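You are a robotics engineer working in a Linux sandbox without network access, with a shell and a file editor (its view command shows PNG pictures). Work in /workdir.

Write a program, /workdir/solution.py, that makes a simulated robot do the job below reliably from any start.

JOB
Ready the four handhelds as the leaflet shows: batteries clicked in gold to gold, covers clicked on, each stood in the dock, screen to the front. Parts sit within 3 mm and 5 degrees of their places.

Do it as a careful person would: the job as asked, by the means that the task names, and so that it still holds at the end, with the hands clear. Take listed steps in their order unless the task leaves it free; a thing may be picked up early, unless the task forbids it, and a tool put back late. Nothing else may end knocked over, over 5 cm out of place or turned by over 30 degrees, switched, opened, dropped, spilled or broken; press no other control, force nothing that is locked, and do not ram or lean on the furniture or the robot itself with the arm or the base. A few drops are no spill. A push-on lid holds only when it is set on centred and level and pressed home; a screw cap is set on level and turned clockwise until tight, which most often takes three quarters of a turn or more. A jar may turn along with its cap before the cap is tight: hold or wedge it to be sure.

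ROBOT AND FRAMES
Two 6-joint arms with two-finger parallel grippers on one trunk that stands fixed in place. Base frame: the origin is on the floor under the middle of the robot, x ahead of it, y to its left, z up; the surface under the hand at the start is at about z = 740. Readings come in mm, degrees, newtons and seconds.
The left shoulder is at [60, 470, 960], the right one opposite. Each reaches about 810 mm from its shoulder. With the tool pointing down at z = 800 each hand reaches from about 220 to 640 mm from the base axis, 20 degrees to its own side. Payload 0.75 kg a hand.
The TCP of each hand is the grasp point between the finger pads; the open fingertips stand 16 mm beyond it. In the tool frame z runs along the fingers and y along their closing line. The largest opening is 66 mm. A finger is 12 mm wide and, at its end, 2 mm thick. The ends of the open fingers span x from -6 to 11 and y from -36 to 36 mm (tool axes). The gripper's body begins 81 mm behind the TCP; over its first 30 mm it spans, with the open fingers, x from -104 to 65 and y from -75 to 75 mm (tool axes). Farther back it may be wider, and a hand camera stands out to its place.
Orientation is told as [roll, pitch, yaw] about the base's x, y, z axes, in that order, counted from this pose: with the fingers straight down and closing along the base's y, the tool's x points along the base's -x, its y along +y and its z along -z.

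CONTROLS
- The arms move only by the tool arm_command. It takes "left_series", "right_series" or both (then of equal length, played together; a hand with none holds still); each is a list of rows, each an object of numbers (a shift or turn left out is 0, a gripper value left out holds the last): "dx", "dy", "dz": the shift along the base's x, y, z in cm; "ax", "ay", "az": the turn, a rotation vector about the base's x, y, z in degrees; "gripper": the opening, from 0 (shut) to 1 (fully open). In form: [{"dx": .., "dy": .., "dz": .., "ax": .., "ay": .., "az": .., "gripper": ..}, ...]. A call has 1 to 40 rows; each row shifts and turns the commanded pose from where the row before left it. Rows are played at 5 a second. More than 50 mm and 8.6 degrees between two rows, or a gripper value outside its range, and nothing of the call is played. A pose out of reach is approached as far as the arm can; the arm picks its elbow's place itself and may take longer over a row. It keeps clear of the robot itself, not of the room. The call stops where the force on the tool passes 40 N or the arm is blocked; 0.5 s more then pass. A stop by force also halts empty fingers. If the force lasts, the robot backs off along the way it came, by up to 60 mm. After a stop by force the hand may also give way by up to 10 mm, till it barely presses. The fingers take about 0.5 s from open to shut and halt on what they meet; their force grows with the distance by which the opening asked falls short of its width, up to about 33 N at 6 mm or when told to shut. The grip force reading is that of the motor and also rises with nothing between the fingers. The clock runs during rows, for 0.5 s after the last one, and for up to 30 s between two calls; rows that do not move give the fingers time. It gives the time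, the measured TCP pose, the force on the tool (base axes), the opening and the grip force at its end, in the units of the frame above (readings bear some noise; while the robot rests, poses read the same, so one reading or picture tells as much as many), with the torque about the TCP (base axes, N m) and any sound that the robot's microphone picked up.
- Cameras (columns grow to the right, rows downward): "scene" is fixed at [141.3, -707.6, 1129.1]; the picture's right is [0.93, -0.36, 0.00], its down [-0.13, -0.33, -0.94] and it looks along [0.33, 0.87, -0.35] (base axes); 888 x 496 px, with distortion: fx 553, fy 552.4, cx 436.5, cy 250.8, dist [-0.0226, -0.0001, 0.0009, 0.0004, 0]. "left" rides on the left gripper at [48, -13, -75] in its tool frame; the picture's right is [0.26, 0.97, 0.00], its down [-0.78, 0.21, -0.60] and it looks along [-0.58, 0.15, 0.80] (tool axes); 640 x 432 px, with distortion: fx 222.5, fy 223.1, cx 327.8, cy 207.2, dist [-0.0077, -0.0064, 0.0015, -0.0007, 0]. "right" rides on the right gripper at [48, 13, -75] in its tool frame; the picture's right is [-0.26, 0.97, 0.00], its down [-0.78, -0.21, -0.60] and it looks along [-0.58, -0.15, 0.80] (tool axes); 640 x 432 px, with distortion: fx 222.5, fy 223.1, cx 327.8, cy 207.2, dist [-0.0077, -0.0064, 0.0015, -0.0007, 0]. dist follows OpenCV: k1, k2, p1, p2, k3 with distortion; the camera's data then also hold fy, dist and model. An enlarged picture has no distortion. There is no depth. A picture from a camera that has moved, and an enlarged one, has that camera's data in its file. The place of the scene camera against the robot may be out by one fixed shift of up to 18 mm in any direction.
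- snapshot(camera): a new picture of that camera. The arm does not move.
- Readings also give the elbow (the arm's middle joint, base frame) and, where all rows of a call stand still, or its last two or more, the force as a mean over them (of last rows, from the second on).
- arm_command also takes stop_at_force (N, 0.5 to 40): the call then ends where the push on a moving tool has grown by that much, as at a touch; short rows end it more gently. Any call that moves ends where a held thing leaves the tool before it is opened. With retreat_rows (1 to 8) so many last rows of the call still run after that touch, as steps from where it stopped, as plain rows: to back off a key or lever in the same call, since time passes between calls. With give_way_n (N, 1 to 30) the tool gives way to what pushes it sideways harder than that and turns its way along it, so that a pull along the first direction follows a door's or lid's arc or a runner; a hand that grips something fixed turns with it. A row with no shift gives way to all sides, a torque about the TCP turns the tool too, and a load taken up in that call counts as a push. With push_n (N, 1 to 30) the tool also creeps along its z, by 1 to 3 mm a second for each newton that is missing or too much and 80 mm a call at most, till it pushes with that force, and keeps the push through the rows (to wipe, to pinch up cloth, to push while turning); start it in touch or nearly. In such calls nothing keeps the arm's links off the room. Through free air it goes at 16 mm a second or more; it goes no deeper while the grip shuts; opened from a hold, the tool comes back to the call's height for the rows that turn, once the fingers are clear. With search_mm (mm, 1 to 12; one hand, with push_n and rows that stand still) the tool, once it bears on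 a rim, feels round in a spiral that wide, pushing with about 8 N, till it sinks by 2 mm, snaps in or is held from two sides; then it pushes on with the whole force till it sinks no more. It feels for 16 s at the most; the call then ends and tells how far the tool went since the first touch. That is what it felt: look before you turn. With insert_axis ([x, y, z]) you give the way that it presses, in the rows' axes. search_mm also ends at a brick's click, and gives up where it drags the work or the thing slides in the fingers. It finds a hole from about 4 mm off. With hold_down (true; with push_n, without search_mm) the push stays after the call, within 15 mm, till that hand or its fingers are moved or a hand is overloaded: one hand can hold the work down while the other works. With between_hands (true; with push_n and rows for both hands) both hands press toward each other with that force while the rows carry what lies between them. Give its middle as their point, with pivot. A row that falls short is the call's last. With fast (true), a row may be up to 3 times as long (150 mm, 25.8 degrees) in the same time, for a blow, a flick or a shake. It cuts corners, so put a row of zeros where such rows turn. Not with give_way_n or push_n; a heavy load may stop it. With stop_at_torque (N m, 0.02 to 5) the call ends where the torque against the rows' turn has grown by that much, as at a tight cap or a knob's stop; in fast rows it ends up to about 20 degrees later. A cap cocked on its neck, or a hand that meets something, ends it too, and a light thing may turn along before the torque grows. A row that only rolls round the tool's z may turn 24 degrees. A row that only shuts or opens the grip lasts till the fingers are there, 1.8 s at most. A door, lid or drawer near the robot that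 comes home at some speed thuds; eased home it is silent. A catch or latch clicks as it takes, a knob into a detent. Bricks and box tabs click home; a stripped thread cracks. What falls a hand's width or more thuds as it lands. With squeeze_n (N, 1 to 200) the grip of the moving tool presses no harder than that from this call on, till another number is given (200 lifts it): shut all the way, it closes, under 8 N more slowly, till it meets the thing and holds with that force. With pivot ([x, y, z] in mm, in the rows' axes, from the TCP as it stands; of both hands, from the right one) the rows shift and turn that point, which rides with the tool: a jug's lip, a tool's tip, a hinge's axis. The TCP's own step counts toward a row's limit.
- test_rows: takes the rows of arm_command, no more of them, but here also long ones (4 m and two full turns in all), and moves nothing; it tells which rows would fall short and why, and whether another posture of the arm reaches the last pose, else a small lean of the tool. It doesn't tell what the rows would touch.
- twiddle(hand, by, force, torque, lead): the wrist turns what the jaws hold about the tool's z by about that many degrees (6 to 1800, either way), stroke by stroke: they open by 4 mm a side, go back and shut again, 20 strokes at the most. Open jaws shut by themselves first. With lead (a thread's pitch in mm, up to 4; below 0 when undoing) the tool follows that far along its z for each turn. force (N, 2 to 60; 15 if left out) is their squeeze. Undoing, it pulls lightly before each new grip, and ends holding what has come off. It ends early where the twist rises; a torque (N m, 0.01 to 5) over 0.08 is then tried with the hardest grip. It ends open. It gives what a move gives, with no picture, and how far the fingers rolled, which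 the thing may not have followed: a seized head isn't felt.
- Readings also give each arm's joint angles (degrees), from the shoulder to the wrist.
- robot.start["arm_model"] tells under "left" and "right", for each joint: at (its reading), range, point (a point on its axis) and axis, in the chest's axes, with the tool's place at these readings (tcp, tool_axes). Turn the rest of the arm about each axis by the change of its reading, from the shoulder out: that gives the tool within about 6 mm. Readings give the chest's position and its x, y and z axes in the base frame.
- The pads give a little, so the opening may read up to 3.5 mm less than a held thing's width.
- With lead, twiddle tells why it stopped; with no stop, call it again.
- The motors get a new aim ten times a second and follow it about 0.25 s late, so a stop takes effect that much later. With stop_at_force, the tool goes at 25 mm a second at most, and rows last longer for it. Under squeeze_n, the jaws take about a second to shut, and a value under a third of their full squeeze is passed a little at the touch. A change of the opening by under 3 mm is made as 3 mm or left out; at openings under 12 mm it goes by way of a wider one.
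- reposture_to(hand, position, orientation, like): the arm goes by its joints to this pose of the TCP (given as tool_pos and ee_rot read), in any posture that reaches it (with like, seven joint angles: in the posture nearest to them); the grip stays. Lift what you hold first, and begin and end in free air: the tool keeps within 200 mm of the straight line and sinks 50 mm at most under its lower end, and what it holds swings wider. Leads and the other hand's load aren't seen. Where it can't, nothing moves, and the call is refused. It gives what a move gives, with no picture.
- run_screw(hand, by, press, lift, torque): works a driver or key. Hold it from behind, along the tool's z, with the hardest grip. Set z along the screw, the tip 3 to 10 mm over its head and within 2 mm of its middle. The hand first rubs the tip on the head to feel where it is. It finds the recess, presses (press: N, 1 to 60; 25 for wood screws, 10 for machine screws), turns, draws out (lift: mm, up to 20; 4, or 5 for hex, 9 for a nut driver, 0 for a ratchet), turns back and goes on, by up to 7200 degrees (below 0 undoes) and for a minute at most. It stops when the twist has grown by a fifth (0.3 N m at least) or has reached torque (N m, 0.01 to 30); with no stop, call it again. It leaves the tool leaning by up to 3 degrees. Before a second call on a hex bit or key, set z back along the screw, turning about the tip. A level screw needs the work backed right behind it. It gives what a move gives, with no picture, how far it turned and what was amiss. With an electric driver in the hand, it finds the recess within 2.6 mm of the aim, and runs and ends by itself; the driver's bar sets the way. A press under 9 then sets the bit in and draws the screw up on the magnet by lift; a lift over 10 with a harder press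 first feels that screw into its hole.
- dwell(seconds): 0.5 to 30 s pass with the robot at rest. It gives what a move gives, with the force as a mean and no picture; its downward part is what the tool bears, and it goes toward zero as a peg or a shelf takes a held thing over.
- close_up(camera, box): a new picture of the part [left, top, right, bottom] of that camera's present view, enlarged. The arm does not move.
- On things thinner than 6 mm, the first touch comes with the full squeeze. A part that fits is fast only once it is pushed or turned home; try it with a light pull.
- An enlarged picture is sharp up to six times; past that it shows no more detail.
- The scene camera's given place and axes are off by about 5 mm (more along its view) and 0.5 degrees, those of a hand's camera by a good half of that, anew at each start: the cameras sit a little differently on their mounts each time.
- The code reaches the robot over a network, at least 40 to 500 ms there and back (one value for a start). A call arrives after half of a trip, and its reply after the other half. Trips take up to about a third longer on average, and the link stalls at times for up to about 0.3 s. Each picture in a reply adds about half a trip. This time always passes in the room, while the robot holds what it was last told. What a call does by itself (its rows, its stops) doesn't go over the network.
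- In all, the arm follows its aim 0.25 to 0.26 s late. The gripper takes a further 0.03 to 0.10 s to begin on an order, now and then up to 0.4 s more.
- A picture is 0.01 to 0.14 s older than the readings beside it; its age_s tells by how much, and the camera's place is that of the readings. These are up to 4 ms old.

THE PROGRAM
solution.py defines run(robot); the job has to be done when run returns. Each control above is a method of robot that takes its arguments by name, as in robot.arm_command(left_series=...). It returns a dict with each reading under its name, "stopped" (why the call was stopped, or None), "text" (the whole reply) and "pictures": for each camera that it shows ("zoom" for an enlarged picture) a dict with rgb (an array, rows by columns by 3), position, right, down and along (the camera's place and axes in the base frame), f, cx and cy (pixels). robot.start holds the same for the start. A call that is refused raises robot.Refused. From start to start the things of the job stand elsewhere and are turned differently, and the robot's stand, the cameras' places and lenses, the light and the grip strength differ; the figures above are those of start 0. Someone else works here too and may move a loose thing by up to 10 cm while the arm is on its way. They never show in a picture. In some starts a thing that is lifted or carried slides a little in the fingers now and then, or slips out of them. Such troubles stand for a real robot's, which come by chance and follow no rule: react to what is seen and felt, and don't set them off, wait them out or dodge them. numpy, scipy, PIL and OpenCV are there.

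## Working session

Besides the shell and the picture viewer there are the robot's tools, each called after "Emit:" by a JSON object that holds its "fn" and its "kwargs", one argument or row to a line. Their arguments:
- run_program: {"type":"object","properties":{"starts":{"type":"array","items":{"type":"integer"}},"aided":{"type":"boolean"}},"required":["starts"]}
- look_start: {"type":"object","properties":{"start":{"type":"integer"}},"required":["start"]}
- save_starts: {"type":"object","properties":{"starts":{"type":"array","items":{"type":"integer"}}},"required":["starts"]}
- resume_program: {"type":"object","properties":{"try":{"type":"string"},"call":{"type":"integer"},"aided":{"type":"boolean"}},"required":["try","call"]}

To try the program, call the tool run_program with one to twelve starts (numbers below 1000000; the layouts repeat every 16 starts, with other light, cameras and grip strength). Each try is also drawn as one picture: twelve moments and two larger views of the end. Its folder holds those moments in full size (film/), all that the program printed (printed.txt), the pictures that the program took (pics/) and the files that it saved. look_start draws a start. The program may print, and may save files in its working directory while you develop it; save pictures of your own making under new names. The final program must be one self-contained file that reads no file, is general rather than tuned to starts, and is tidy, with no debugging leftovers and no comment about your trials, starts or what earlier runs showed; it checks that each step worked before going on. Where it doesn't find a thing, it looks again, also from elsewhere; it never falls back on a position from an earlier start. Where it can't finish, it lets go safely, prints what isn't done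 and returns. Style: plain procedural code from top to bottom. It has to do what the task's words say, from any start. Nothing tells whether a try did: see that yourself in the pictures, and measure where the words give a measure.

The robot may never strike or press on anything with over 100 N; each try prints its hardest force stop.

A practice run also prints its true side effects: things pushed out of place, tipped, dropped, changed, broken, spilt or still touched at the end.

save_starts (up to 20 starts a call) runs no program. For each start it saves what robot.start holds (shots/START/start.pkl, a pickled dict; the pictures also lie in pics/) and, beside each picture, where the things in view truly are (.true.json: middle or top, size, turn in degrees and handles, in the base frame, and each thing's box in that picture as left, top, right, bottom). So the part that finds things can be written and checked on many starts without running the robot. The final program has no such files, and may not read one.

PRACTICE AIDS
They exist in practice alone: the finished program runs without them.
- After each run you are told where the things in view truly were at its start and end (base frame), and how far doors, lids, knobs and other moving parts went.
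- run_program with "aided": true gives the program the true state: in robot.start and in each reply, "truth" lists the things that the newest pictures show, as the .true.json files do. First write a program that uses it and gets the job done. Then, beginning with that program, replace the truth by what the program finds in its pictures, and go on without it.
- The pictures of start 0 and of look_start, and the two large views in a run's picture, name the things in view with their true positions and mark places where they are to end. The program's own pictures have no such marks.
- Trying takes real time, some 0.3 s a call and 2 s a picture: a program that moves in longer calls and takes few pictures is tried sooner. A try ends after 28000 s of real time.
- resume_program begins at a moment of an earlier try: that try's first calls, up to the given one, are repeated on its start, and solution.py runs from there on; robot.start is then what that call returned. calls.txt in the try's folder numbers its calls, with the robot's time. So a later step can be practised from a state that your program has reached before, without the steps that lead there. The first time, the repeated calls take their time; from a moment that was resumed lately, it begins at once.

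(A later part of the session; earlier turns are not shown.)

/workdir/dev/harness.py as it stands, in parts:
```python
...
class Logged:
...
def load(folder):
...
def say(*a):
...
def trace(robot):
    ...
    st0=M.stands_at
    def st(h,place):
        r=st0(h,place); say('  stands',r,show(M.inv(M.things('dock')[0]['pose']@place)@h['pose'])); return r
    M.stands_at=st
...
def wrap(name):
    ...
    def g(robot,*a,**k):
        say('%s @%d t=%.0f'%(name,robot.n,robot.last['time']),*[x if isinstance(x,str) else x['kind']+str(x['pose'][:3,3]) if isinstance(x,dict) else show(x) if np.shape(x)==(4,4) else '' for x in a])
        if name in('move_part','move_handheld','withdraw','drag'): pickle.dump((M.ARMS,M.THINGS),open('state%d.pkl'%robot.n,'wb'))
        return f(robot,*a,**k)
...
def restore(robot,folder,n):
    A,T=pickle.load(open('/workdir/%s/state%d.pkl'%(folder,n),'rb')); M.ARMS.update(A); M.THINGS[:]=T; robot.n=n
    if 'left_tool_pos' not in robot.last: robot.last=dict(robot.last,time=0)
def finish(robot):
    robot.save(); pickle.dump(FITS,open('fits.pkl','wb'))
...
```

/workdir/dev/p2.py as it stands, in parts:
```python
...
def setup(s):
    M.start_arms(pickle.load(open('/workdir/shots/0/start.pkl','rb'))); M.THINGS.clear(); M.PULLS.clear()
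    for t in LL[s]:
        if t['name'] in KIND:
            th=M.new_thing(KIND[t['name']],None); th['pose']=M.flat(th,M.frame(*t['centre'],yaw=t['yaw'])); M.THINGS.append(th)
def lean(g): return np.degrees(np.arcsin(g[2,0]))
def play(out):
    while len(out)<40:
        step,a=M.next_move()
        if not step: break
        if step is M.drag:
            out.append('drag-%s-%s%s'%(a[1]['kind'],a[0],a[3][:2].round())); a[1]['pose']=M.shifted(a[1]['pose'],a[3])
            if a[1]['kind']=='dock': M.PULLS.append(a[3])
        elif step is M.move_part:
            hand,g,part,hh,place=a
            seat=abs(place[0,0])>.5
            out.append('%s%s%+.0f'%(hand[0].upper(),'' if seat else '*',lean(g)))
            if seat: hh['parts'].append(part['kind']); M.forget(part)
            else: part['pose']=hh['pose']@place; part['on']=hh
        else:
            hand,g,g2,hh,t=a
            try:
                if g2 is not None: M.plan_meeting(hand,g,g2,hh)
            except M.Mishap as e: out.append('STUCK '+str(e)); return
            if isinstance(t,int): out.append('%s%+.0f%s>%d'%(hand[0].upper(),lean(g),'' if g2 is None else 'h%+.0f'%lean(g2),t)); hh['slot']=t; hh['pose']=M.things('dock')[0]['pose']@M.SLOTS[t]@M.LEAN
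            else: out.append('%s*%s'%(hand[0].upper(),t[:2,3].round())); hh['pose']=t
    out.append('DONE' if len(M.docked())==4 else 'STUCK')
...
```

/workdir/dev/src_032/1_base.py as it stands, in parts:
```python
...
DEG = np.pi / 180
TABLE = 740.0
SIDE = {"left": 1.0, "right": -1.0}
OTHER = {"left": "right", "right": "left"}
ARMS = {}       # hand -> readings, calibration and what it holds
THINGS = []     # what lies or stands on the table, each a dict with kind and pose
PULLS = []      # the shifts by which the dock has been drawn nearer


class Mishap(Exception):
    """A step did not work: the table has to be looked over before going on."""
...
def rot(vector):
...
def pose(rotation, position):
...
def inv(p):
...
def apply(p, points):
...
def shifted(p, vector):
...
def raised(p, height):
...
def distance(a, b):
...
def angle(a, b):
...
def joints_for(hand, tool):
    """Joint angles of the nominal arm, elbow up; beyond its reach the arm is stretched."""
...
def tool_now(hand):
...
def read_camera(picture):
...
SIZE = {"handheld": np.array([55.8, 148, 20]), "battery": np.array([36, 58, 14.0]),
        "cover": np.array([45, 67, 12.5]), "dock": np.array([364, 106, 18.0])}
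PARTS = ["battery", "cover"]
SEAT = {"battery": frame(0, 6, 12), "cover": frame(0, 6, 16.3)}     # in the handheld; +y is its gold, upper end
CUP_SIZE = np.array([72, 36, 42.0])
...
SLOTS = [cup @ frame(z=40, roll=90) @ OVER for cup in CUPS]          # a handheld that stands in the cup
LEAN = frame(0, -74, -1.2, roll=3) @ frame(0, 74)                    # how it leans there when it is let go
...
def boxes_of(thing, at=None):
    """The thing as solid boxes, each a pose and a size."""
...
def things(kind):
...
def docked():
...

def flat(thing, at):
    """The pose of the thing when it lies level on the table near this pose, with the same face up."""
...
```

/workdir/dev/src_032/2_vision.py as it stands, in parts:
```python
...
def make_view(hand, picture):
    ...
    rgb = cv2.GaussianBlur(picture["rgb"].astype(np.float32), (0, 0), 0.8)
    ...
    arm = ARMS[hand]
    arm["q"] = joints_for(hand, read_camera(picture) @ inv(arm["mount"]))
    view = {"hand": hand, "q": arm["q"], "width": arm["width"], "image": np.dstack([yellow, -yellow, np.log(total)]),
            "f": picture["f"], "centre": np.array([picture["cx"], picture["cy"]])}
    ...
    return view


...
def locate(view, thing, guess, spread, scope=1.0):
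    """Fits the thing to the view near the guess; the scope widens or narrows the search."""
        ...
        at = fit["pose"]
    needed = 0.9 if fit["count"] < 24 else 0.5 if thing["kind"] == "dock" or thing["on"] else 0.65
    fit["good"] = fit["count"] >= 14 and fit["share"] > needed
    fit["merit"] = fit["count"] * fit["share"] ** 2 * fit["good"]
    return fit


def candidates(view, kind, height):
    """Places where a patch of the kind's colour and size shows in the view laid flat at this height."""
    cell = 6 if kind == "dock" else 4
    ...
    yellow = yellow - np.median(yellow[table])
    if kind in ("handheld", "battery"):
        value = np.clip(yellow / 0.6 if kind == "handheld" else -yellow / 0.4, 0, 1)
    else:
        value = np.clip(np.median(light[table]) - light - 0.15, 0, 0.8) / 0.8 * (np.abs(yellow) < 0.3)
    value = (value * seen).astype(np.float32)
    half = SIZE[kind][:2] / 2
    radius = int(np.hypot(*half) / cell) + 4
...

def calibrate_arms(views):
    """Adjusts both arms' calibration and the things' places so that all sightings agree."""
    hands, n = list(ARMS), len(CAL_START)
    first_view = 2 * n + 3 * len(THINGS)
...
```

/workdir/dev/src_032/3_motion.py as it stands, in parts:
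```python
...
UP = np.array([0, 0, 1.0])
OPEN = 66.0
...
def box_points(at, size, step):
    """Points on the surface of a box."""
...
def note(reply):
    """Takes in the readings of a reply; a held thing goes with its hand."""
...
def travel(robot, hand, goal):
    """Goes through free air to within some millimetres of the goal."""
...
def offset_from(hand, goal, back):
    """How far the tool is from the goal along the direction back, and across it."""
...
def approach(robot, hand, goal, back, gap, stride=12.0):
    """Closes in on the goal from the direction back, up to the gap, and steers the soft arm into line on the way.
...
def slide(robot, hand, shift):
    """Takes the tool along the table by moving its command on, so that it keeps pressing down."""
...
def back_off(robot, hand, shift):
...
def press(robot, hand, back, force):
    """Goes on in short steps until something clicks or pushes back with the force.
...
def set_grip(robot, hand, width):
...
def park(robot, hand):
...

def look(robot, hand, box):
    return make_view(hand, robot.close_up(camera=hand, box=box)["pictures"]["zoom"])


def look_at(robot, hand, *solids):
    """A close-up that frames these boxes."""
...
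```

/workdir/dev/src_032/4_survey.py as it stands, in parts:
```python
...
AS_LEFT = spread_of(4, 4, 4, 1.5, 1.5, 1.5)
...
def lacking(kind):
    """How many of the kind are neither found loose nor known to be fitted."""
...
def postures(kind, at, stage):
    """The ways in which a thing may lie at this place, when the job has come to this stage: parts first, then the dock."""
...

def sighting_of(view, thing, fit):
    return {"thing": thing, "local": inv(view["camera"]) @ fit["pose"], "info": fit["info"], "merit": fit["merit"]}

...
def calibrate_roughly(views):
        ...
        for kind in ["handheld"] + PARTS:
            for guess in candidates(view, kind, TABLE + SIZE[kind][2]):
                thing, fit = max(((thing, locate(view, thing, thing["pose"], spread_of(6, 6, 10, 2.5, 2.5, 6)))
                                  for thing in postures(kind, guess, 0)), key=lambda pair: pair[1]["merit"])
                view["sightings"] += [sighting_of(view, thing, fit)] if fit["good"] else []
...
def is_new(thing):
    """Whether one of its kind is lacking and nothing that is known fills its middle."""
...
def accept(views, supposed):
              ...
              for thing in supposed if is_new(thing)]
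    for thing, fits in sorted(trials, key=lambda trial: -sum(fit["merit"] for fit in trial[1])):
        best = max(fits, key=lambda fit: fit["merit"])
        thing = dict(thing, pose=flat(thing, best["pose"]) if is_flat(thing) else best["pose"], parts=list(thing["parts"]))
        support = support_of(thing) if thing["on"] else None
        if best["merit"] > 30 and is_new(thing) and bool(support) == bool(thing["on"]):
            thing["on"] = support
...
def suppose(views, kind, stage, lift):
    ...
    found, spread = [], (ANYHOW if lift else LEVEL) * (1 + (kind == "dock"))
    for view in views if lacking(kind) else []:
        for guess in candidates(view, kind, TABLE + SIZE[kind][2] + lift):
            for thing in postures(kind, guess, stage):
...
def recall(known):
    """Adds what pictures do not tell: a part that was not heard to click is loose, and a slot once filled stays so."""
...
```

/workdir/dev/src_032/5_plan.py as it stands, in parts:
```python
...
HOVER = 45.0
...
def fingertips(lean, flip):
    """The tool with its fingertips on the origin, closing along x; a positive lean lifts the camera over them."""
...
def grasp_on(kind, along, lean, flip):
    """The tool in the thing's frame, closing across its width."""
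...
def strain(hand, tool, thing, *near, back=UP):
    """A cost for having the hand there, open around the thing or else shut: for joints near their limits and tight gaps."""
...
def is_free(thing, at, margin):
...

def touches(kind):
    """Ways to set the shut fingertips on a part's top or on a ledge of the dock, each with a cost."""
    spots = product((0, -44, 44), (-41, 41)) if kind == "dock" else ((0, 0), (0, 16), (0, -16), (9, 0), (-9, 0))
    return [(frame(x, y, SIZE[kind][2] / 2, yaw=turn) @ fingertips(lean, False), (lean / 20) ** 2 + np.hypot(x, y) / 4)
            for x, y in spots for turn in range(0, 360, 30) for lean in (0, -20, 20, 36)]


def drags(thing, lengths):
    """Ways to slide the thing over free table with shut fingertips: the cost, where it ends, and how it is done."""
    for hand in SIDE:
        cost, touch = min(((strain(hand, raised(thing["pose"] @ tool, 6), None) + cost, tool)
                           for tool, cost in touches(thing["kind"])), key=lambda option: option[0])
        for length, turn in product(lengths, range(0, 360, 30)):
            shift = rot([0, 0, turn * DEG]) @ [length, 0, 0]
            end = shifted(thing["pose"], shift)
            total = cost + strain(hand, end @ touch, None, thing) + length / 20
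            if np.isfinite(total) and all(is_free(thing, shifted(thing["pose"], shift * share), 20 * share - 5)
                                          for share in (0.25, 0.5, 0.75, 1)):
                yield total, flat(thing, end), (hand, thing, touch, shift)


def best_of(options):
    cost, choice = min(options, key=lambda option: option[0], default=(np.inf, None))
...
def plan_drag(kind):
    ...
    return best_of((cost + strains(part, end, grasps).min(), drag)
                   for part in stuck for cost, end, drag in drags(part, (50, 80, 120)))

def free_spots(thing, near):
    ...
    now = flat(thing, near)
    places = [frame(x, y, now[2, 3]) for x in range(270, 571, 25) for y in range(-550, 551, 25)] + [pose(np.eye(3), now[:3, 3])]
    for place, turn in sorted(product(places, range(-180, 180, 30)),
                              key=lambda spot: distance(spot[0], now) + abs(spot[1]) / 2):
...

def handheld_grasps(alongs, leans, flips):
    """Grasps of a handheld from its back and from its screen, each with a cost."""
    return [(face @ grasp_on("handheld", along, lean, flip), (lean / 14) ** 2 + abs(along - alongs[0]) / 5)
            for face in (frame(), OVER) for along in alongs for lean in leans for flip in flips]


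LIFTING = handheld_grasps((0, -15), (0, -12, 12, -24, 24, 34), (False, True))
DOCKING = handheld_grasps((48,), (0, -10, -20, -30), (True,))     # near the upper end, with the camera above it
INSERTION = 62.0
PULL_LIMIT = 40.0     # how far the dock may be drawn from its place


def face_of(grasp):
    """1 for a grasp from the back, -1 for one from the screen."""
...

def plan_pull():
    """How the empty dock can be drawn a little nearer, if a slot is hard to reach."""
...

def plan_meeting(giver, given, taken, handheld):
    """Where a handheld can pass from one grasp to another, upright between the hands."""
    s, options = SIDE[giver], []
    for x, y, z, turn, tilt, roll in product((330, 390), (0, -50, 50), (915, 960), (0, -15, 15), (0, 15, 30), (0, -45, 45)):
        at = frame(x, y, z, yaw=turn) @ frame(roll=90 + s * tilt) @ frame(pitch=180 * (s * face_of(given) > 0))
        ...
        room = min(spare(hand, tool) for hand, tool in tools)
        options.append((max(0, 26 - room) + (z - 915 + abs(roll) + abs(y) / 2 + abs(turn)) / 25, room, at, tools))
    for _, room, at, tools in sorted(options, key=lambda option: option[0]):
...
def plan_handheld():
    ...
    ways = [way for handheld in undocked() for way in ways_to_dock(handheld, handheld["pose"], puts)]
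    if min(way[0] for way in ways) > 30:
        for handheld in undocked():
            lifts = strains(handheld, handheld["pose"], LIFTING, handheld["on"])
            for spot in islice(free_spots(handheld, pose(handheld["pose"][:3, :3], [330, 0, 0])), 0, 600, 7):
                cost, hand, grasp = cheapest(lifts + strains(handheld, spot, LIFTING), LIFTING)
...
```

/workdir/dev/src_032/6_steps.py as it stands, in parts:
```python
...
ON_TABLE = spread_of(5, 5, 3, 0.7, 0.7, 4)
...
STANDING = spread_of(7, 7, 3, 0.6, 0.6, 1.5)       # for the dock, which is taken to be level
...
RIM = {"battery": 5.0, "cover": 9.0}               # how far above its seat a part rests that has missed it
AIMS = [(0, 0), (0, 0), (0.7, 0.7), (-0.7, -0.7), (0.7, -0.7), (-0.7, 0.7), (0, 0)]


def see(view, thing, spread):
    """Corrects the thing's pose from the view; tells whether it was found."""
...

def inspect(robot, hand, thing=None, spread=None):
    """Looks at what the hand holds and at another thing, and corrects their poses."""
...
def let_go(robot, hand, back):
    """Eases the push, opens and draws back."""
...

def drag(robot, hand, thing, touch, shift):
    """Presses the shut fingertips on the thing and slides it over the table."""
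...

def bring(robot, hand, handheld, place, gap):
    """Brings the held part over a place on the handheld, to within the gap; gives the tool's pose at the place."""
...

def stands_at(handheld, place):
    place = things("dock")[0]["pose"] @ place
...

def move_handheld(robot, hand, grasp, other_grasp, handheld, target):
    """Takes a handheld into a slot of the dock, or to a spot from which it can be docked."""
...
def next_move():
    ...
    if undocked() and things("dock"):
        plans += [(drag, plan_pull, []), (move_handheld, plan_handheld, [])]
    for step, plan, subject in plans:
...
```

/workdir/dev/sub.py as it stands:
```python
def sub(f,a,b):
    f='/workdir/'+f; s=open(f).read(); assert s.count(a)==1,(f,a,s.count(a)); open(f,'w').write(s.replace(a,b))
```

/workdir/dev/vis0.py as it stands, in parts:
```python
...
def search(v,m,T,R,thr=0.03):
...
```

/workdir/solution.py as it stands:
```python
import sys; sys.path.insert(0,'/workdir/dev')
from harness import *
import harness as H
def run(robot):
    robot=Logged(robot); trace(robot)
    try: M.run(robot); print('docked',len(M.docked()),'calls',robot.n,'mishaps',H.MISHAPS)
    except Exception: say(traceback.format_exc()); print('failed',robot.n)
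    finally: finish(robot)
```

View /workdir/dev/v.png

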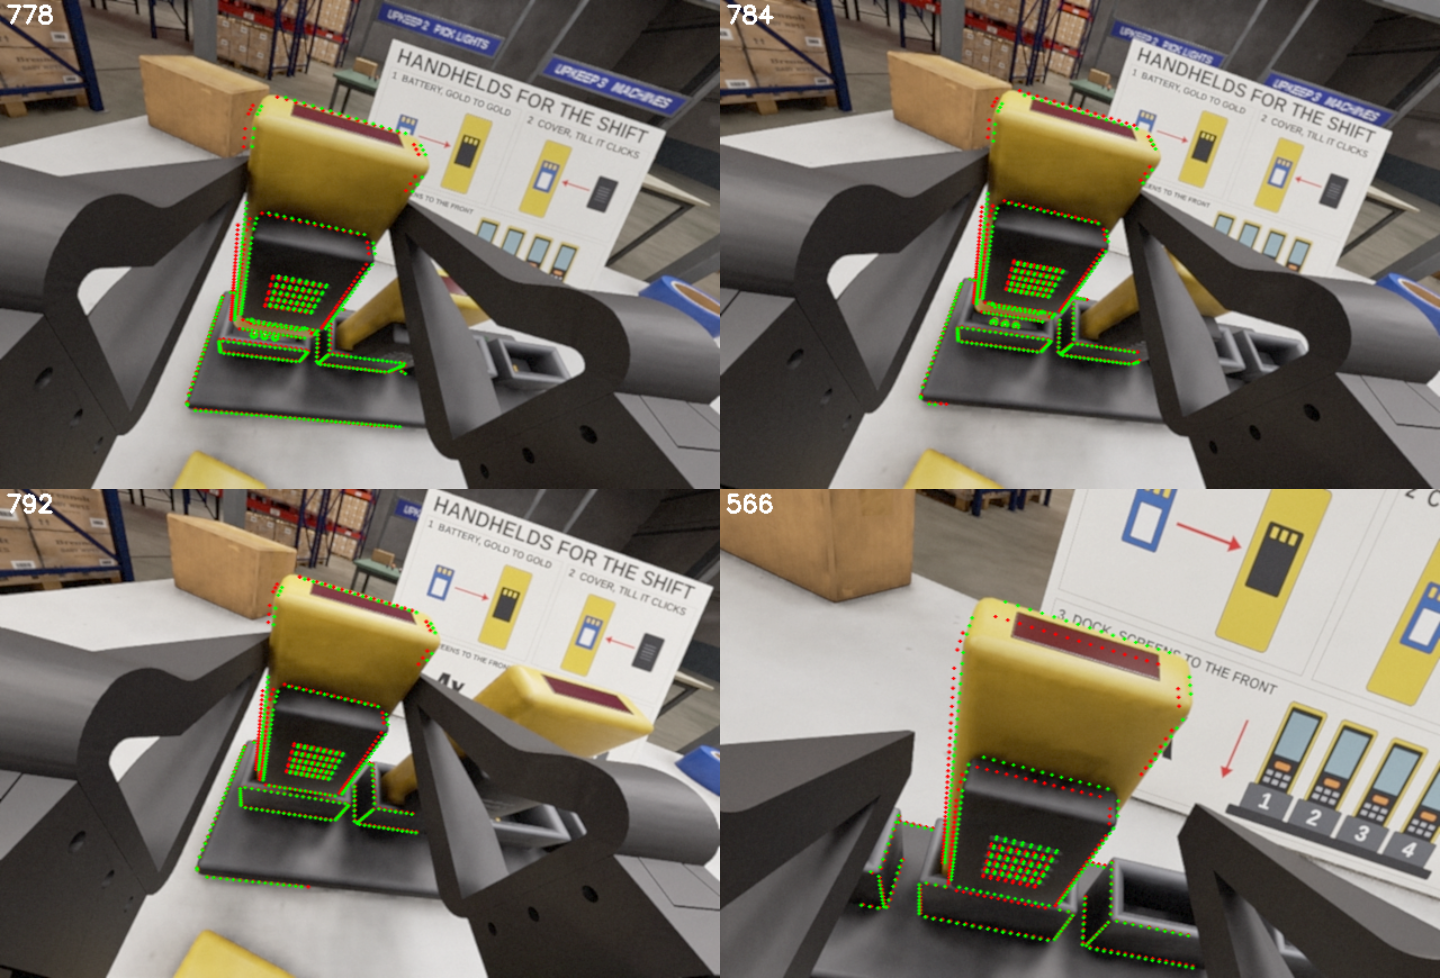

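```bash
cd /workdir && cat > dev/e1.py <<'P'
from sub import sub
import re
# ---- base
sub('src/1_base.py','PULLS = []      # the shifts by which the dock has been drawn nearer\n','GROUND = []     # points at which things were found to lie on the table\n')
sub('src/1_base.py','''def flat(thing, at):''','''def inset(at):
    """How far the pose lies within the area that is known to be table."""
    return cv2.pointPolygonTest(cv2.convexHull(np.float32(GROUND)), (float(at[0, 3]), float(at[1, 3])), True)


def flat(thing, at):''')
# ---- vision
sub('src/2_vision.py','''    arm["q"] = joints_for(hand, read_camera(picture) @ inv(arm["mount"]))
''','')
sub('src/2_vision.py','''    needed = 0.9 if fit["count"] < 24 else 0.5 if thing["kind"] == "dock" or thing["on"] else 0.65
    fit["good"] = fit["count"] >= 14 and fit["share"] > needed
    fit["merit"] = fit["count"] * fit["share"] ** 2 * fit["good"]
''','''    faint = thing["kind"] == "dock" or thing["on"] and thing["kind"] in PARTS
    fit["good"] = fit["count"] >= 14 and fit["share"] > (0.9 if fit["count"] < 24 else 0.5 if faint else 0.65)
    fit["merit"] = fit["count"] * fit["share"] ** 2
''')
sub('src/2_vision.py','''def candidates(view, kind, height):
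    """Places where a patch of the kind's colour and size shows in the view laid flat at this height."""''','''def candidates(view, kind, colour, height):
    """Places where a patch of this colour and the kind's size shows in the view laid flat at this height."""''')
sub('src/2_vision.py','''    if kind in ("handheld", "battery"):
        value = np.clip(yellow / 0.6 if kind == "handheld" else -yellow / 0.4, 0, 1)
    else:
        value = np.clip(np.median(light[table]) - light - 0.15, 0, 0.8) / 0.8 * (np.abs(yellow) < 0.3)
    value = (value * seen).astype(np.float32)
''','''    dark = (np.median(light[table]) - light - 0.15) / 0.8
    value = {"yellow": yellow / 0.6, "blue": -yellow / 0.4, "dark": dark * (np.abs(yellow) < 0.3),
             "mixed": np.maximum(2 * dark, np.abs(yellow) / 0.3)}[colour]
    value = (np.clip(value, 0, 1) * seen).astype(np.float32)
''')
sub('src/1_base.py','''PARTS = ["battery", "cover"]
''','''COLOUR = {"handheld": "yellow", "battery": "blue", "cover": "dark", "dock": "dark"}
PARTS = ["battery", "cover"]
''')
# ---- motion
sub('src/3_motion.py','''def look(robot, hand, box):
''','''def look(robot, hand, box):
    note(robot.dwell(seconds=0.5))
''')
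# ---- survey
sub('src/4_survey.py','candidates(view, kind, TABLE + SIZE[kind][2]):','candidates(view, kind, COLOUR[kind], TABLE + SIZE[kind][2]):')
sub('src/4_survey.py','''                                  for thing in postures(kind, guess, 0)), key=lambda pair: pair[1]["merit"])''','''                                  for thing in postures(kind, guess, 0)), key=lambda pair: worth(pair[1]))''')
sub('src/4_survey.py','''def sighting_of(view, thing, fit):''','''def worth(fit):
    return fit["merit"] * fit["good"]


def sighting_of(view, thing, fit):''')
sub('src/4_survey.py','''-sum(fit["merit"] for fit in trial[1])):
        best = max(fits, key=lambda fit: fit["merit"])''','''-sum(map(worth, trial[1]))):
        best = max(fits, key=worth)''')
sub('src/4_survey.py','''        if best["merit"] > 30 and is_new(thing) and bool(support) == bool(thing["on"]):''','''        borne_out = not thing["on"] or support and sum(fit["good"] for fit in fits) > 1
        if worth(best) > 30 and borne_out and is_new(thing):''')
sub('src/4_survey.py','''    for view in views if lacking(kind) else []:
        for guess in candidates(view, kind, TABLE + SIZE[kind][2] + lift):''','''    colour = "mixed" if kind == "handheld" and stage > len(PARTS) else COLOUR[kind]
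    for view in views if lacking(kind) else []:
        for guess in candidates(view, kind, colour, TABLE + SIZE[kind][2] + lift):''')
sub('src/4_survey.py','''        calibrate_arms(views)
    recall(known)''','''        calibrate_arms(views)
        GROUND.extend(point[:2] for thing in THINGS for point in box_points(*boxes_of(thing)[0], 1000))
    recall(known)''')
# ---- plan
s=open('/workdir/src/5_plan.py').read()
a=s.index('def plan_pull():'); b=s.index('def plan_meeting(')
s=s[:a]+s[b:]
a=s.index('def touches(kind):'); b=s.index('def best_of(')
s=s[:a]+'''def touches(kind):
    """Ways to set the shut fingertips on a part's top, each with a cost."""
    return [(frame(x, y, SIZE[kind][2] / 2, yaw=turn) @ fingertips(lean, False), (lean / 20) ** 2 + np.hypot(x, y) / 4)
            for x, y in ((0, 0), (0, 16), (0, -16), (9, 0), (-9, 0))
            for turn in range(0, 360, 30) for lean in (0, -20, 20, 36)]


def drags(part):
    """Ways to slide the part over free table with shut fingertips: the cost, where it ends, and how it is done."""
    for hand in SIDE:
        cost, touch = min(((strain(hand, raised(part["pose"] @ tool, 6), None) + cost, tool)
                           for tool, cost in touches(part["kind"])), key=lambda option: option[0])
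        for length, turn in product((50, 80, 120), range(0, 360, 30)):
            shift = rot([0, 0, turn * DEG]) @ [length, 0, 0]
            end = shifted(part["pose"], shift)
            total = cost + strain(hand, end @ touch, None, part) + length / 20
            if np.isfinite(total) and inset(end) > 10 and all(
                    is_free(part, shifted(part["pose"], shift * share), 20 * share - 5) for share in (0.25, 0.5, 0.75, 1)):
                yield total, flat(part, end), (hand, part, touch, shift)


'''+s[b:]
open('/workdir/src/5_plan.py','w').write(s)
sub('src/5_plan.py','drags(part, (50, 80, 120)))','drags(part))')
sub('src/5_plan.py','''    places = [frame(x, y, now[2, 3]) for x in range(270, 571, 25) for y in range(-550, 551, 25)] + [pose(np.eye(3), now[:3, 3])]
''','''    places = [frame(x, y, now[2, 3]) for x in range(270, 671, 25) for y in range(-650, 651, 25)]
    places = [place for place in places if inset(place) > SIZE[thing["kind"]][1] / 3] + [pose(np.eye(3), now[:3, 3])]
''')
sub('src/5_plan.py','''def handheld_grasps(alongs, leans, flips):
    """Grasps of a handheld from its back and from its screen, each with a cost."""
    return [(face @ grasp_on("handheld", along, lean, flip), (lean / 14) ** 2 + abs(along - alongs[0]) / 5)
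            for face in (frame(), OVER) for along in alongs for lean in leans for flip in flips]


LIFTING = handheld_grasps((0, -15), (0, -12, 12, -24, 24, 34), (False, True))
DOCKING = handheld_grasps((48,), (0, -10, -20, -30), (True,))     # near the upper end, with the camera above it
INSERTION = 62.0
PULL_LIMIT = 40.0     # how far the dock may be drawn from its place
''','''def handheld_grasps(alongs, leans, flips, skews):
    """Grasps of a handheld from its back and from its screen, each with a cost.

    A skew grasp takes two opposite edges; it swings the wrist aside and so reaches a slot that lies far away.
    """
    return [(face @ frame(z=-abs(skew) / 4, pitch=skew) @ grasp_on("handheld", along, lean, flip),
             (lean / 14) ** 2 + abs(along - alongs[0]) / 5 + abs(skew))
            for face, along, lean, flip, skew in product((frame(), OVER), alongs, leans, flips, skews)]


LIFTING = handheld_grasps((0, -15), (0, -12, 12, -24, 24, 34), (False, True), (0,))
DOCKING = handheld_grasps((48,), (0, -10, -20, -30), (True,), (0, 13, -13))     # near the upper end, the camera above it
INSERTION = 62.0
''')
sub('src/5_plan.py','''product((330, 390), (0, -50, 50)''','''product((330, 390, 440), (0, -50, 50)''')
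sub('src/5_plan.py','''        options.append((max(0, 26 - room) + (z - 915 + abs(roll) + abs(y) / 2 + abs(turn)) / 25, room, at, tools))''','''        detour = z - 915 + abs(roll) + abs(y) / 2 + abs(turn) + 2 * max(0, 70 - inset(at))
        options.append((max(0, 26 - room) + detour / 25, room, at, tools))''')
sub('src/5_plan.py','pose(handheld["pose"][:3, :3], [330, 0, 0])), 0, 600, 7)','pose(handheld["pose"][:3, :3], middle)), 0, 600, 7)')
sub('src/5_plan.py','''    if min(way[0] for way in ways) > 30:
''','''    if min(way[0] for way in ways) > 30:
        middle = min((frame(x) for x in range(330, 500, 20)), key=lambda at: max(0, 70 - inset(at)))[:3, 3]
''')
# ---- steps
s=open('/workdir/src/6_steps.py').read()
a=s.index('def see('); b=s.index('def inspect(')
s=s[:a]+'''def search(view, thing, spread):
    guess = flat(thing, thing["pose"]) if thing["kind"] == "dock" else thing["pose"]
    return max((locate(view, thing, guess, spread, scope) for scope in (1, 0.5, 1.6)), key=lambda fit: fit["merit"])


def see(view, thing, spread):
    """Corrects the thing's pose from the view; tells whether it was found.

    A fit far from the expected pose has to be a clear one. The dock's dark back and a thing between the fingers
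    show fewer of their edges.
    """
    fit = search(view, thing, spread)
    if not fit["good"]:
        wide = search(view, thing, 2.5 * spread)
        needed = 0.38 if thing["kind"] == "dock" else 0.5 if thing is ARMS[view["hand"]]["held"] else 1
        if wide["good"] and wide["share"] > 0.8 and wide["count"] > fit["count"]:
            fit = wide
        elif fit["count"] < 50 or fit["share"] < needed:
            return False
    thing["pose"] = fit["pose"]
    for hand, arm in ARMS.items():
        if arm["held"] is thing:
            arm["grasp"] = inv(thing["pose"]) @ tool_now(hand)
    return True


'''+s[b:]
a=s.index('def drag('); b=s.index('def bring(')
s=s[:a]+'''def drag(robot, hand, part, touch, shift):
    """Presses the shut fingertips on the part and slides it over the table."""
    park(robot, OTHER[hand])
    set_grip(robot, hand, OPEN)
    travel(robot, hand, raised(part["pose"] @ touch, HOVER))
    inspect(robot, hand, part, ON_TABLE)
    ARMS[hand]["clicked"] = False
    set_grip(robot, hand, 0)
    approach(robot, hand, part["pose"] @ touch, UP, 2)
    press(robot, hand, UP, 7)
    slide(robot, hand, shift)
    part.update(pose=flat(part, shifted(part["pose"], shift)), on=None)
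    back_off(robot, hand, UP * HOVER)
    set_grip(robot, hand, OPEN)
    inspect(robot, hand, part, ON_TABLE * 2)


'''+s[b:]
a=s.index('def stands_at('); b=s.index('def move_handheld(')
s=s[:a]+'''def stands_at(handheld, place, height=0.0):
    """Whether the handheld is at this place of the dock, or up to so much above it."""
    place = things("dock")[0]["pose"] @ place
    above = np.clip(apply(inv(place), handheld["pose"][:3, 3])[1], 0, height)
    return distance(handheld["pose"], place @ frame(0, above)) < 5 and angle(handheld["pose"], place) < 6


def dock(robot, hand, slot):
    """Slides the held handheld down a cup and lets it lean on the rear wall."""
    arm, handheld, base = ARMS[hand], ARMS[hand]["held"], things("dock")[0]
    place = SLOTS[slot] @ frame(0, -74, 0.7 - DOCK_BIAS * face_of(arm["grasp"]), roll=-2.5) @ frame(0, 74)
    up = (base["pose"] @ SLOTS[slot])[:3, 1]
    travel(robot, hand, shifted(base["pose"] @ place @ arm["grasp"], up * (INSERTION + 10)))
    arm["clicked"] = False
    for _ in range(4):
        for gap in (46, 2):
            inspect(robot, hand, base, STANDING)
            goal = base["pose"] @ place @ arm["grasp"]
            approach(robot, hand, goal, up, gap, stride=8)
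        press(robot, hand, up, 6)
        if 2.5 < offset_from(hand, goal, up)[0] < 15:
            press(robot, hand, up, 14)
        inspect(robot, hand, base, STANDING)
        if stands_at(handheld, place, 4):
            break
        back_off(robot, hand, up * (INSERTION + 5 - offset_from(hand, goal, up)[0]))
    else:
        raise Mishap("the handheld does not go into the dock")
    handheld["slot"] = slot
    let_go(robot, hand, -tool_now(hand)[:3, 2])
    handheld["pose"] = base["pose"] @ SLOTS[slot] @ LEAN
    view = look_at(robot, hand, boxes_of(handheld)[0], boxes_of(base)[1 + slot])
    if not (see(view, base, STANDING) and see(view, handheld, AS_LEFT) and stands_at(handheld, SLOTS[slot] @ LEAN)):
        raise Mishap("the handheld does not stand properly in the dock")


'''+s[b:]
open('/workdir/src/6_steps.py','w').write(s)
sub('src/6_steps.py','''AIMS = [''','''DOCK_BIAS = 1.1                                    # the dock's dark edges make it look so much nearer than it is
AIMS = [''')
sub('src/6_steps.py','plans += [(drag, plan_pull, []), (move_handheld, plan_handheld, [])]','plans.append((move_handheld, plan_handheld, []))')
P
cd dev && python3 e1.py && cd .. && python3 dev/build.py && python3 - <<'P'
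import sys; sys.path.insert(0,'/workdir/dev')
from sub import sub
sub('dev/p2.py','; M.PULLS.clear()','; M.GROUND.clear()')
sub('dev/p2.py','''M.THINGS.append(th)
''','''M.THINGS.append(th)
    M.GROUND.extend(p[:2] for t in M.THINGS for p in M.box_points(*M.boxes_of(t)[0],1000))
''')
sub('dev/p2.py',"""            if a[1]['kind']=='dock': M.PULLS.append(a[3])\n""","")
sub('dev/p2.py',"""if g2 is not None: M.plan_meeting(hand,g,g2,hh)""","""if g2 is not None: m=M.plan_meeting(hand,g,g2,hh); out.append('[%.0f,%.0f%s]'%(m[0,3],m[1,3],' skew' if abs(g2[2,1])>.1 else ''))""")
sub('dev/harness.py',"pickle.dump((M.ARMS,M.THINGS),open('state%d.pkl'%robot.n,'wb'))","pickle.dump((M.ARMS,M.THINGS),open('state%d.pkl'%robot.n,'wb')); pickle.dump(M.GROUND,open('ground.pkl','wb'))")
sub('dev/harness.py',"M.ARMS.update(A); M.THINGS[:]=T; robot.n=n\n","M.ARMS.update(A); M.THINGS[:]=T; robot.n=n; ground(folder)\n")
sub('dev/harness.py',"def finish(robot):","""def ground(folder):
    f='/workdir/%s/ground.pkl'%folder
    if os.path.exists(f): M.GROUND[:]=pickle.load(open(f,'rb'))
    else: M.GROUND[:]=[p[:2] for t in pickle.load(open('/workdir/%s/state34.pkl'%folder,'rb'))[1] for p in M.box_points(*M.boxes_of(t)[0],1000)]
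def finish(robot):""")
P
cd dev; (python3 p2.py 0 1 2 3 4 5 6 7 > p2a.txt 2>&1 &  python3 p2.py 8 9 10 11 12 13 14 15 > p2b.txt 2>&1; wait); cat p2a.txt p2b.txt
```

```text
1586 lines
0 L-0 L-0 L+10 L+30 R+10 R*-0 L+10 R*-0 L+10 R*+20 L+10 L-20>2 L-10>3 L*[345. 125.] L-20>1 R*[ 370. -100.] R-20>0 DONE 30s
1 L-0 L+10 L-10 L*+10 R-0 R-0 R-10 R-0 R*+10 L-0 [330,0] L-0h+0>3 [330,0] R-0h+0>0 [330,0] R-12h+0>1 [330,0] L-12h+0>2 DONE 10s
2 L-0 L-0 L-0 L*-0 R-0 R-0 R-10 R*-0 L-0 R*+10 L-0 [330,0] R-0h+0>1 [390,0] R-12h+0>2 [330,0] L-0h+10>3 L*[320.  25.] [330,0] R+12h+0>0 DONE 17s
3 L-0 L-0 L*-0 R+10 L*-0 R+10 R-0 R-0 R+10 R*+10 L-0 [330,0] L-0h+0>3 [330,0] R-0h+0>0 [330,0] R-0h+10>1 [330,0] L-0h+10>2 DONE 10s
4 L-0 L-0 L+10 L*+20 R+10 R-0 R-10 R*+10 L-0 R*+10 L-0 [330,0] L-0h+0>3 [330,0] R-0h+0>0 [330,0] L-0h+10>2 [330,0 skew] L-12h+10>1 DONE 10s
5 L-0 L-0 L-0 L*+10 R-0 R-0 R+10 R*-0 L+10 R*-0 L+10 [330,0] L-0h+0>3 [330,0] R-0h+0>0 [330,0] L-0h+10>2 [330,0] R-0h+10>1 DONE 10s
6 L-0 L-0 L+10 L*+20 R-0 R-0 R-0 R-10 R*-0 L+10 [330,0] R-0h+0>0 [330,0] R-0h+0>1 [330,0] L-0h+10>3 [390,0] R-12h+10>2 DONE 10s
7 L-0 L-0 L*+10 R+10 L*-0 R-0 R-0 R-0 R-10 R*+10 L-0 [330,0] L-0h+0>3 [330,0] R-0h+0>0 [330,0] R-0h+0>1 [330,0] L-0h+20>2 DONE 10s
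8 L-0 L-0 L-10 drag-battery-left[80.  0.] L*+10 R-0 R-0 R-0 R*+10 L+10 R*-10 L+10 [330,0] L-0h+0>3 [330,0] R-0h+0>0 [330,0] R-12h+0>1 [330,0] L-12h+0>2 DONE 12s
9 L-0 L-10 L-0 L*-0 R+10 R-0 R-0 R+10 R*+10 L-0 [330,0] L-0h+0>2 [330,0] R-0h+0>0 [330,0] L-0h+0>3 [330,0] R-0h+10>1 DONE 11s
10 L-0 L+20 L*-0 R+10 drag-battery-left[-43.  25.] L*-0 R+10 R-0 R-0 R+10 R-20 [330,0] L-0h+0>1 [330,0] R-0h+10>0 [330,0] L+12h+0>2 R*[295.   0.] [330,0] L-0h+0>3 DONE 18s
11 L-0 L-0 L-0 L*-10 R-0 R-0 R-0 R*-0 L-10 R*+10 L-10 [330,0] L-0h+0>3 [330,0] R-0h+0>0 [330,0] R-0h+0>1 [330,0] L-0h+20>2 DONE 11s
12 L-0 L-0 L+10 L-28 R-0 R*-0 L+30 R*-10 L+30 drag-cover-right[-120.    0.] R*-0 L+30 [390,0] R+12h+0>1 [440,0 skew] L-0h+10>3 L*[395.   0.] [440,0] R+12h+0>0 L*[395.  25.] [440,0] R+24h+10>2 DONE 24s
13 L-0 L+10 L*-0 R+10 L*+10 R+10 R-0 R-0 R+20 R*+20 L-0 [390,0] L-0h+0>3 [390,0] R-0h+10>0 [390,0] L+12h+10>2 [390,0 skew] R-0h+10>1 DONE 9s
14 L-0 L-0 L*+10 R+10 L-0 R-0 R-10 R*+10 L-0 R*+10 L-0 [330,0] L-0h+0>3 [330,0] R-0h+0>0 [330,0] R-12h+0>1 [330,0] L-0h+10>2 DONE 10s
15 L-0 L-0 L-10 L*+20 R+10 R-0 R+10 R-0 R*+20 L-0 [330,0] L-0h+0>2 [330,0] L-0h+0>3 [330,0] R-0h+0>0 [330,0] R-12h+10>1 DONE 10s
```

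```bash
cd /workdir && cat > dev/wrap_res.py <<'P'
import sys; sys.path.insert(0,'/workdir/dev')
from harness import *
import harness as H
FOLDER,N,SKIP='runs/FFF',NNN,SSS
def run(robot):
    robot=Logged(robot); trace(robot); restore(robot,FOLDER,N)
    M.start_arms=lambda s:None
    def once(name):
        f=getattr(M,name)
        def g(*a): setattr(M,name,f)
        setattr(M,name,g)
    if SKIP: once('withdraw'); once('survey')
    try: M.run(robot); print('docked',len(M.docked()),'calls',robot.n,'mishaps',H.MISHAPS)
    except Exception: say(traceback.format_exc()); print('failed',robot.n)
    finally: finish(robot)
P
cat > dev/res.sh <<'P'
#!/bin/bash
sed "s/FFF/$1/; s/NNN/$2/; s/SSS/${3:-True}/" /workdir/dev/wrap_res.py > /workdir/solution.py
P
chmod +x dev/res.sh; dev/res.sh 032_start12 538; head -5 solution.py; sed -n 536,541p runs/032_start12/calls.txt | cut -c1-120
```

```text
import sys; sys.path.insert(0,'/workdir/dev')
from harness import *
import harness as H
FOLDER,N,SKIP='runs/032_start12',538,True
def run(robot):
536 694.9 s arm_command
537 696.2 s arm_command
538 696.5 s close_up
539 703.6 s arm_command
540 704.8 s arm_command
541 709.7 s arm_command
```

Emit:
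{"fn": "resume_program", "kwargs": {
  "try": "runs/032_start12",
  "call": 538,
  "aided": true
}}

```text
start 12: the program ran to its end; ended at 799 s after 71 calls; force stops 0; side effects: hh unit3 is still touched; picture: runs/033_start12/film.png
truly, at the start (base frame, mm): charging dock middle [643.0, 102.0, 771.0], turned -102.0 degrees; handheld middle [432.0, 270.0, 750.0], turned -80.0 degrees; handheld middle [450.0, 170.0, 750.0], turned -80.0 degrees; handheld middle [428.0, 69.0, 750.0], turned -90.0 degrees; handheld middle [411.0, -49.0, 750.0], turned -114.0 degrees; battery middle [460.0, 608.0, 747.0], turned 71.0 degrees; battery cover middle [419.0, -161.0, 746.0], turned -94.0 degrees; battery middle [360.0, 589.0, 747.0], turned 50.0 degrees; battery cover middle [428.0, -270.0, 746.0], turned -110.0 degrees; battery middle [675.0, 344.0, 747.0], turned -107.0 degrees; battery cover middle [643.0, -180.0, 746.0], turned 38.0 degrees; battery middle [558.0, 417.0, 747.0], turned 23.0 degrees; battery cover middle [622.0, -276.0, 746.0], turned -66.0 degrees
truly, at the end (base frame, mm): charging dock middle [643.0, 102.0, 771.0], turned -102.0 degrees; handheld middle [431.0, 272.0, 750.0], turned -80.0 degrees; handheld middle [452.0, 168.0, 750.0], turned -80.0 degrees; handheld middle [426.0, 69.0, 750.0], turned -91.0 degrees; handheld middle [680.0, 229.0, 839.0], turned 78.0 degrees; battery middle [432.0, 69.0, 762.0], turned -91.0 degrees; battery cover middle [437.0, 273.0, 766.0], turned 100.0 degrees; battery middle [437.0, 273.0, 762.0], turned -80.0 degrees; battery cover middle [458.0, 169.0, 766.0], turned -81.0 degrees; battery middle [693.0, 227.0, 843.0], turned 78.0 degrees; battery cover middle [432.0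, 69.0, 766.0], turned -91.0 degrees; battery middle [458.0, 169.0, 762.0], turned -80.0 degrees; battery cover middle [697.0, 226.0, 842.0], turned 78.0 degrees; leaflet middle [866.0, -13.0, 873.0], turned -95.0 degrees
failed 609
```

```bash
cd /workdir && tail -42 runs/033_start12/trace.txt | sed 's/  */ /g' | cut -c1-190
```

```text
 approach @549 22 True [-0.5 0.1 -0.5 0.1 0. 0.5] F [0.2 0.7 1.9]
 see #551 handheld ['battery', 'cover'] 292/1.00 moved [-0.1 0.1 -0.1] [0. 0.1 0.1] at [419.4 -52.1 750.4] [ 0.1 0.3 -114.5] true [411.0, -48.0, 750.0] yaw -114.0 tilt 0
 approach @554 0 True [-1.7 -1.2 0.4 -0.3 0.3 -0.4] F [-4.7 -8.1 1.9]
 see #558 handheld ['battery', 'cover'] 230/0.96 moved [ 0.6 -0.2 -0.1] [ 0.1 -0.2 -0.1] at [415.9 -57. 772.8] [ -0. -1.2 -115.1] true [408.0, -53.0, 772.0] yaw -114.0 tilt 1
hand_over @558 t=725 right [ 0. 45. -11.] [-0. 0. 90.]
 see #563 handheld ['battery', 'cover'] 295/0.86 moved [ 0.9 1.1 -4.4] [-1.8 0.3 0.4] at [388.6 3.8 907.9] [72.3 -0.5 1. ] true [380.0, 5.0, 908.0] yaw 1.0 tilt 74
 approach @568 36 True [ 0.2 0.3 -0.8 -0.1 0.1 0.1] F [-4.4 3.6 2.4]
 see #570 handheld ['battery', 'cover'] 290/0.85 moved [-0.4 -0.5 -0.1] [-0.1 -0.1 -0. ] at [388.4 3.3 907.4] [72.2 -0.4 0.9] true [380.0, 5.0, 908.0] yaw 1.0 tilt 74
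 approach @575 0 True [-0.3 0.8 -0.1 -0. -0.1 0. ] F [-5.3 4.5 2.9]
 see #582 handheld ['battery', 'cover'] 281/0.88 moved [-0.4 -0.2 -0.4] [ 0.1 -0. 0. ] at [387.4 2.5 903.9] [72.7 -0.3 0.7] true [379.0, 4.0, 905.0] yaw 1.0 tilt 74
dock @582 t=763 left 
 see #586 handheld ['battery', 'cover'] 258/0.81 moved [ 0.1 -0.4 0.7] [-0.3 0.3 0.1] at [705.5 214.4 909.1] [99.9 0.1 77.1] true [692.0, 218.0, 909.0] yaw 77.0 tilt 102
 see #586 dock [] 152/0.80 moved [-2.7 3.8 0.9] [ 1.6 -0.2 0.1] at [658.3 98.1 749.9] [ 1.6 -0.2 -102.4] true [643.0, 102.0, 771.0] yaw -102.0 tilt 0
 approach @592 46 True [ 0.5 1.1 -1.6 -0. 0.3 0.2] F [-1.2 1.4 0.7]
 see #594 handheld ['battery', 'cover'] 243/0.77 moved [-0. -0.3 -0. ] [ 0.4 -0.3 -0. ] at [704.3 224.5 881.6] [98.6 0.3 77.4] true [691.0, 228.0, 882.0] yaw 78.0 tilt 100
 see #594 dock [] 131/0.85 moved [-0. -0.9 -0.5] [-0. 0. 0.] at [657.4 98.3 749.4] [ 1.6 -0.2 -102.4] true [643.0, 102.0, 771.0] yaw -102.0 tilt 0
 approach @602 2 True [-0.3 -0.3 -1. -0.1 0.1 -0. ] F [ 3.1 -0.7 -0.6]
 press @607 6 [-0.7 -0.7 -0.2] F [ 0.6 -0.3 7.3] False
 see #609 handheld ['battery', 'cover'] 221/0.88 moved [ 0. -0.1 -1.1] [ 1.4 -0.2 0. ] at [693.4 225.4 838.7] [98.3 -0.1 77.2] true [680.0, 229.0, 839.0] yaw 78.0 tilt 100
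 see #609 dock [] 123/0.88 moved [-0.1 -0.5 -1. ] [0. 0.1 0.1] at [657. 98.5 748.4] [ 1.6 -0.1 -102.3] true [643.0, 102.0, 771.0] yaw -102.0 tilt 0
Traceback (most recent call last):
 File "solution.py", line 13, in run
 try: M.run(robot); print('docked',len(M.docked()),'calls',robot.n,'mishaps',H.MISHAPS)
 ~~~~~^^^^^^^
 File "/workdir/dev/main.py", line 1577, in run
 if not work(robot):
 ~~~~^^^^^^^
 File "/workdir/dev/main.py", line 1556, in work
 step(robot, *arguments)
 ~~~~^^^^^^^^^^^^^^^^^^^
 File "/workdir/dev/harness.py", line 94, in g
 return f(robot,*a,**k)
 File "/workdir/dev/main.py", line 1507, in move_handheld
 dock(robot, hand, target)
 ~~~~^^^^^^^^^^^^^^^^^^^^^
 File "/workdir/dev/harness.py", line 94, in g
 return f(robot,*a,**k)
 File "/workdir/dev/main.py", line 1487, in dock
 if stands_at(handheld, place, 4):
 ~~~~~~~~~^^^^^^^^^^^^^^^^^^^^
TypeError: trace.<locals>.st() takes 2 positional arguments but 3 were given
```

```bash
cd /workdir && python3 - <<'P'
import sys; sys.path.insert(0,'/workdir/dev')
from sub import sub
sub('dev/harness.py',"def st(h,place):\n        r=st0(h,place);","def st(h,place,*a):\n        r=st0(h,place,*a);")
P
dev/res.sh 032_start12 538
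```

```text
(no output)
```

Emit:
{"fn": "resume_program", "kwargs": {
  "try": "runs/032_start12",
  "call": 538,
  "aided": true
}}

```text
start 12: the program ran to its end; ended at 3898 s after 1966 calls; force stops 1, the hardest at 40 N; side effects: hh unit2 is still touched; picture: runs/034_start12/film.png
truly, at the start (base frame, mm): charging dock middle [643.0, 102.0, 771.0], turned -102.0 degrees; handheld middle [432.0, 270.0, 750.0], turned -80.0 degrees; handheld middle [450.0, 170.0, 750.0], turned -80.0 degrees; handheld middle [428.0, 69.0, 750.0], turned -90.0 degrees; handheld middle [411.0, -49.0, 750.0], turned -114.0 degrees; battery middle [460.0, 608.0, 747.0], turned 71.0 degrees; battery cover middle [419.0, -161.0, 746.0], turned -94.0 degrees; battery middle [360.0, 589.0, 747.0], turned 50.0 degrees; battery cover middle [428.0, -270.0, 746.0], turned -110.0 degrees; battery middle [675.0, 344.0, 747.0], turned -107.0 degrees; battery cover middle [643.0, -180.0, 746.0], turned 38.0 degrees; battery middle [558.0, 417.0, 747.0], turned 23.0 degrees; battery cover middle [622.0, -276.0, 746.0], turned -66.0 degrees
truly, at the end (base frame, mm): charging dock middle [689.0, 100.0, 771.0], turned -90.0 degrees; handheld middle [459.0, -171.0, 763.0], turned 70.0 degrees; handheld middle [704.0, 144.0, 838.0], turned 90.0 degrees; handheld middle [672.0, 129.0, 942.0], turned -180.0 degrees; handheld middle [704.0, 233.0, 838.0], turned 90.0 degrees; battery cover middle [464.0, -173.0, 746.0], turned -110.0 degrees; battery cover middle [722.0, 145.0, 840.0], turned 90.0 degrees; battery cover middle [687.0, 125.0, 933.0], turned -180.0 degrees; battery cover middle [721.0, 233.0, 840.0], turned 90.0 degrees; leaflet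 middle [866.0, -13.0, 873.0], turned -95.0 degrees
docked 1 calls 2504 mishaps ['666:the handheld is not where it was.', '825:the handheld is not where it was.', '1191:the dock is not where it was.', '1320:the handheld is not where it was.', '1450:the dock is not where it was.', '1570:the handheld is not where it was.', '1678:the dock is not where it was.', '1783:the dock is not where it was.', '1879:the handheld is not where it was.', '1987:the handheld is not where it was.', '2093:the handheld is not where it was.', '2188:the handheld is not where it was.', '2272:the handheld is not where it was.', '2383:the dock is not where it was.', '2501:the dock is not where it was.']
```

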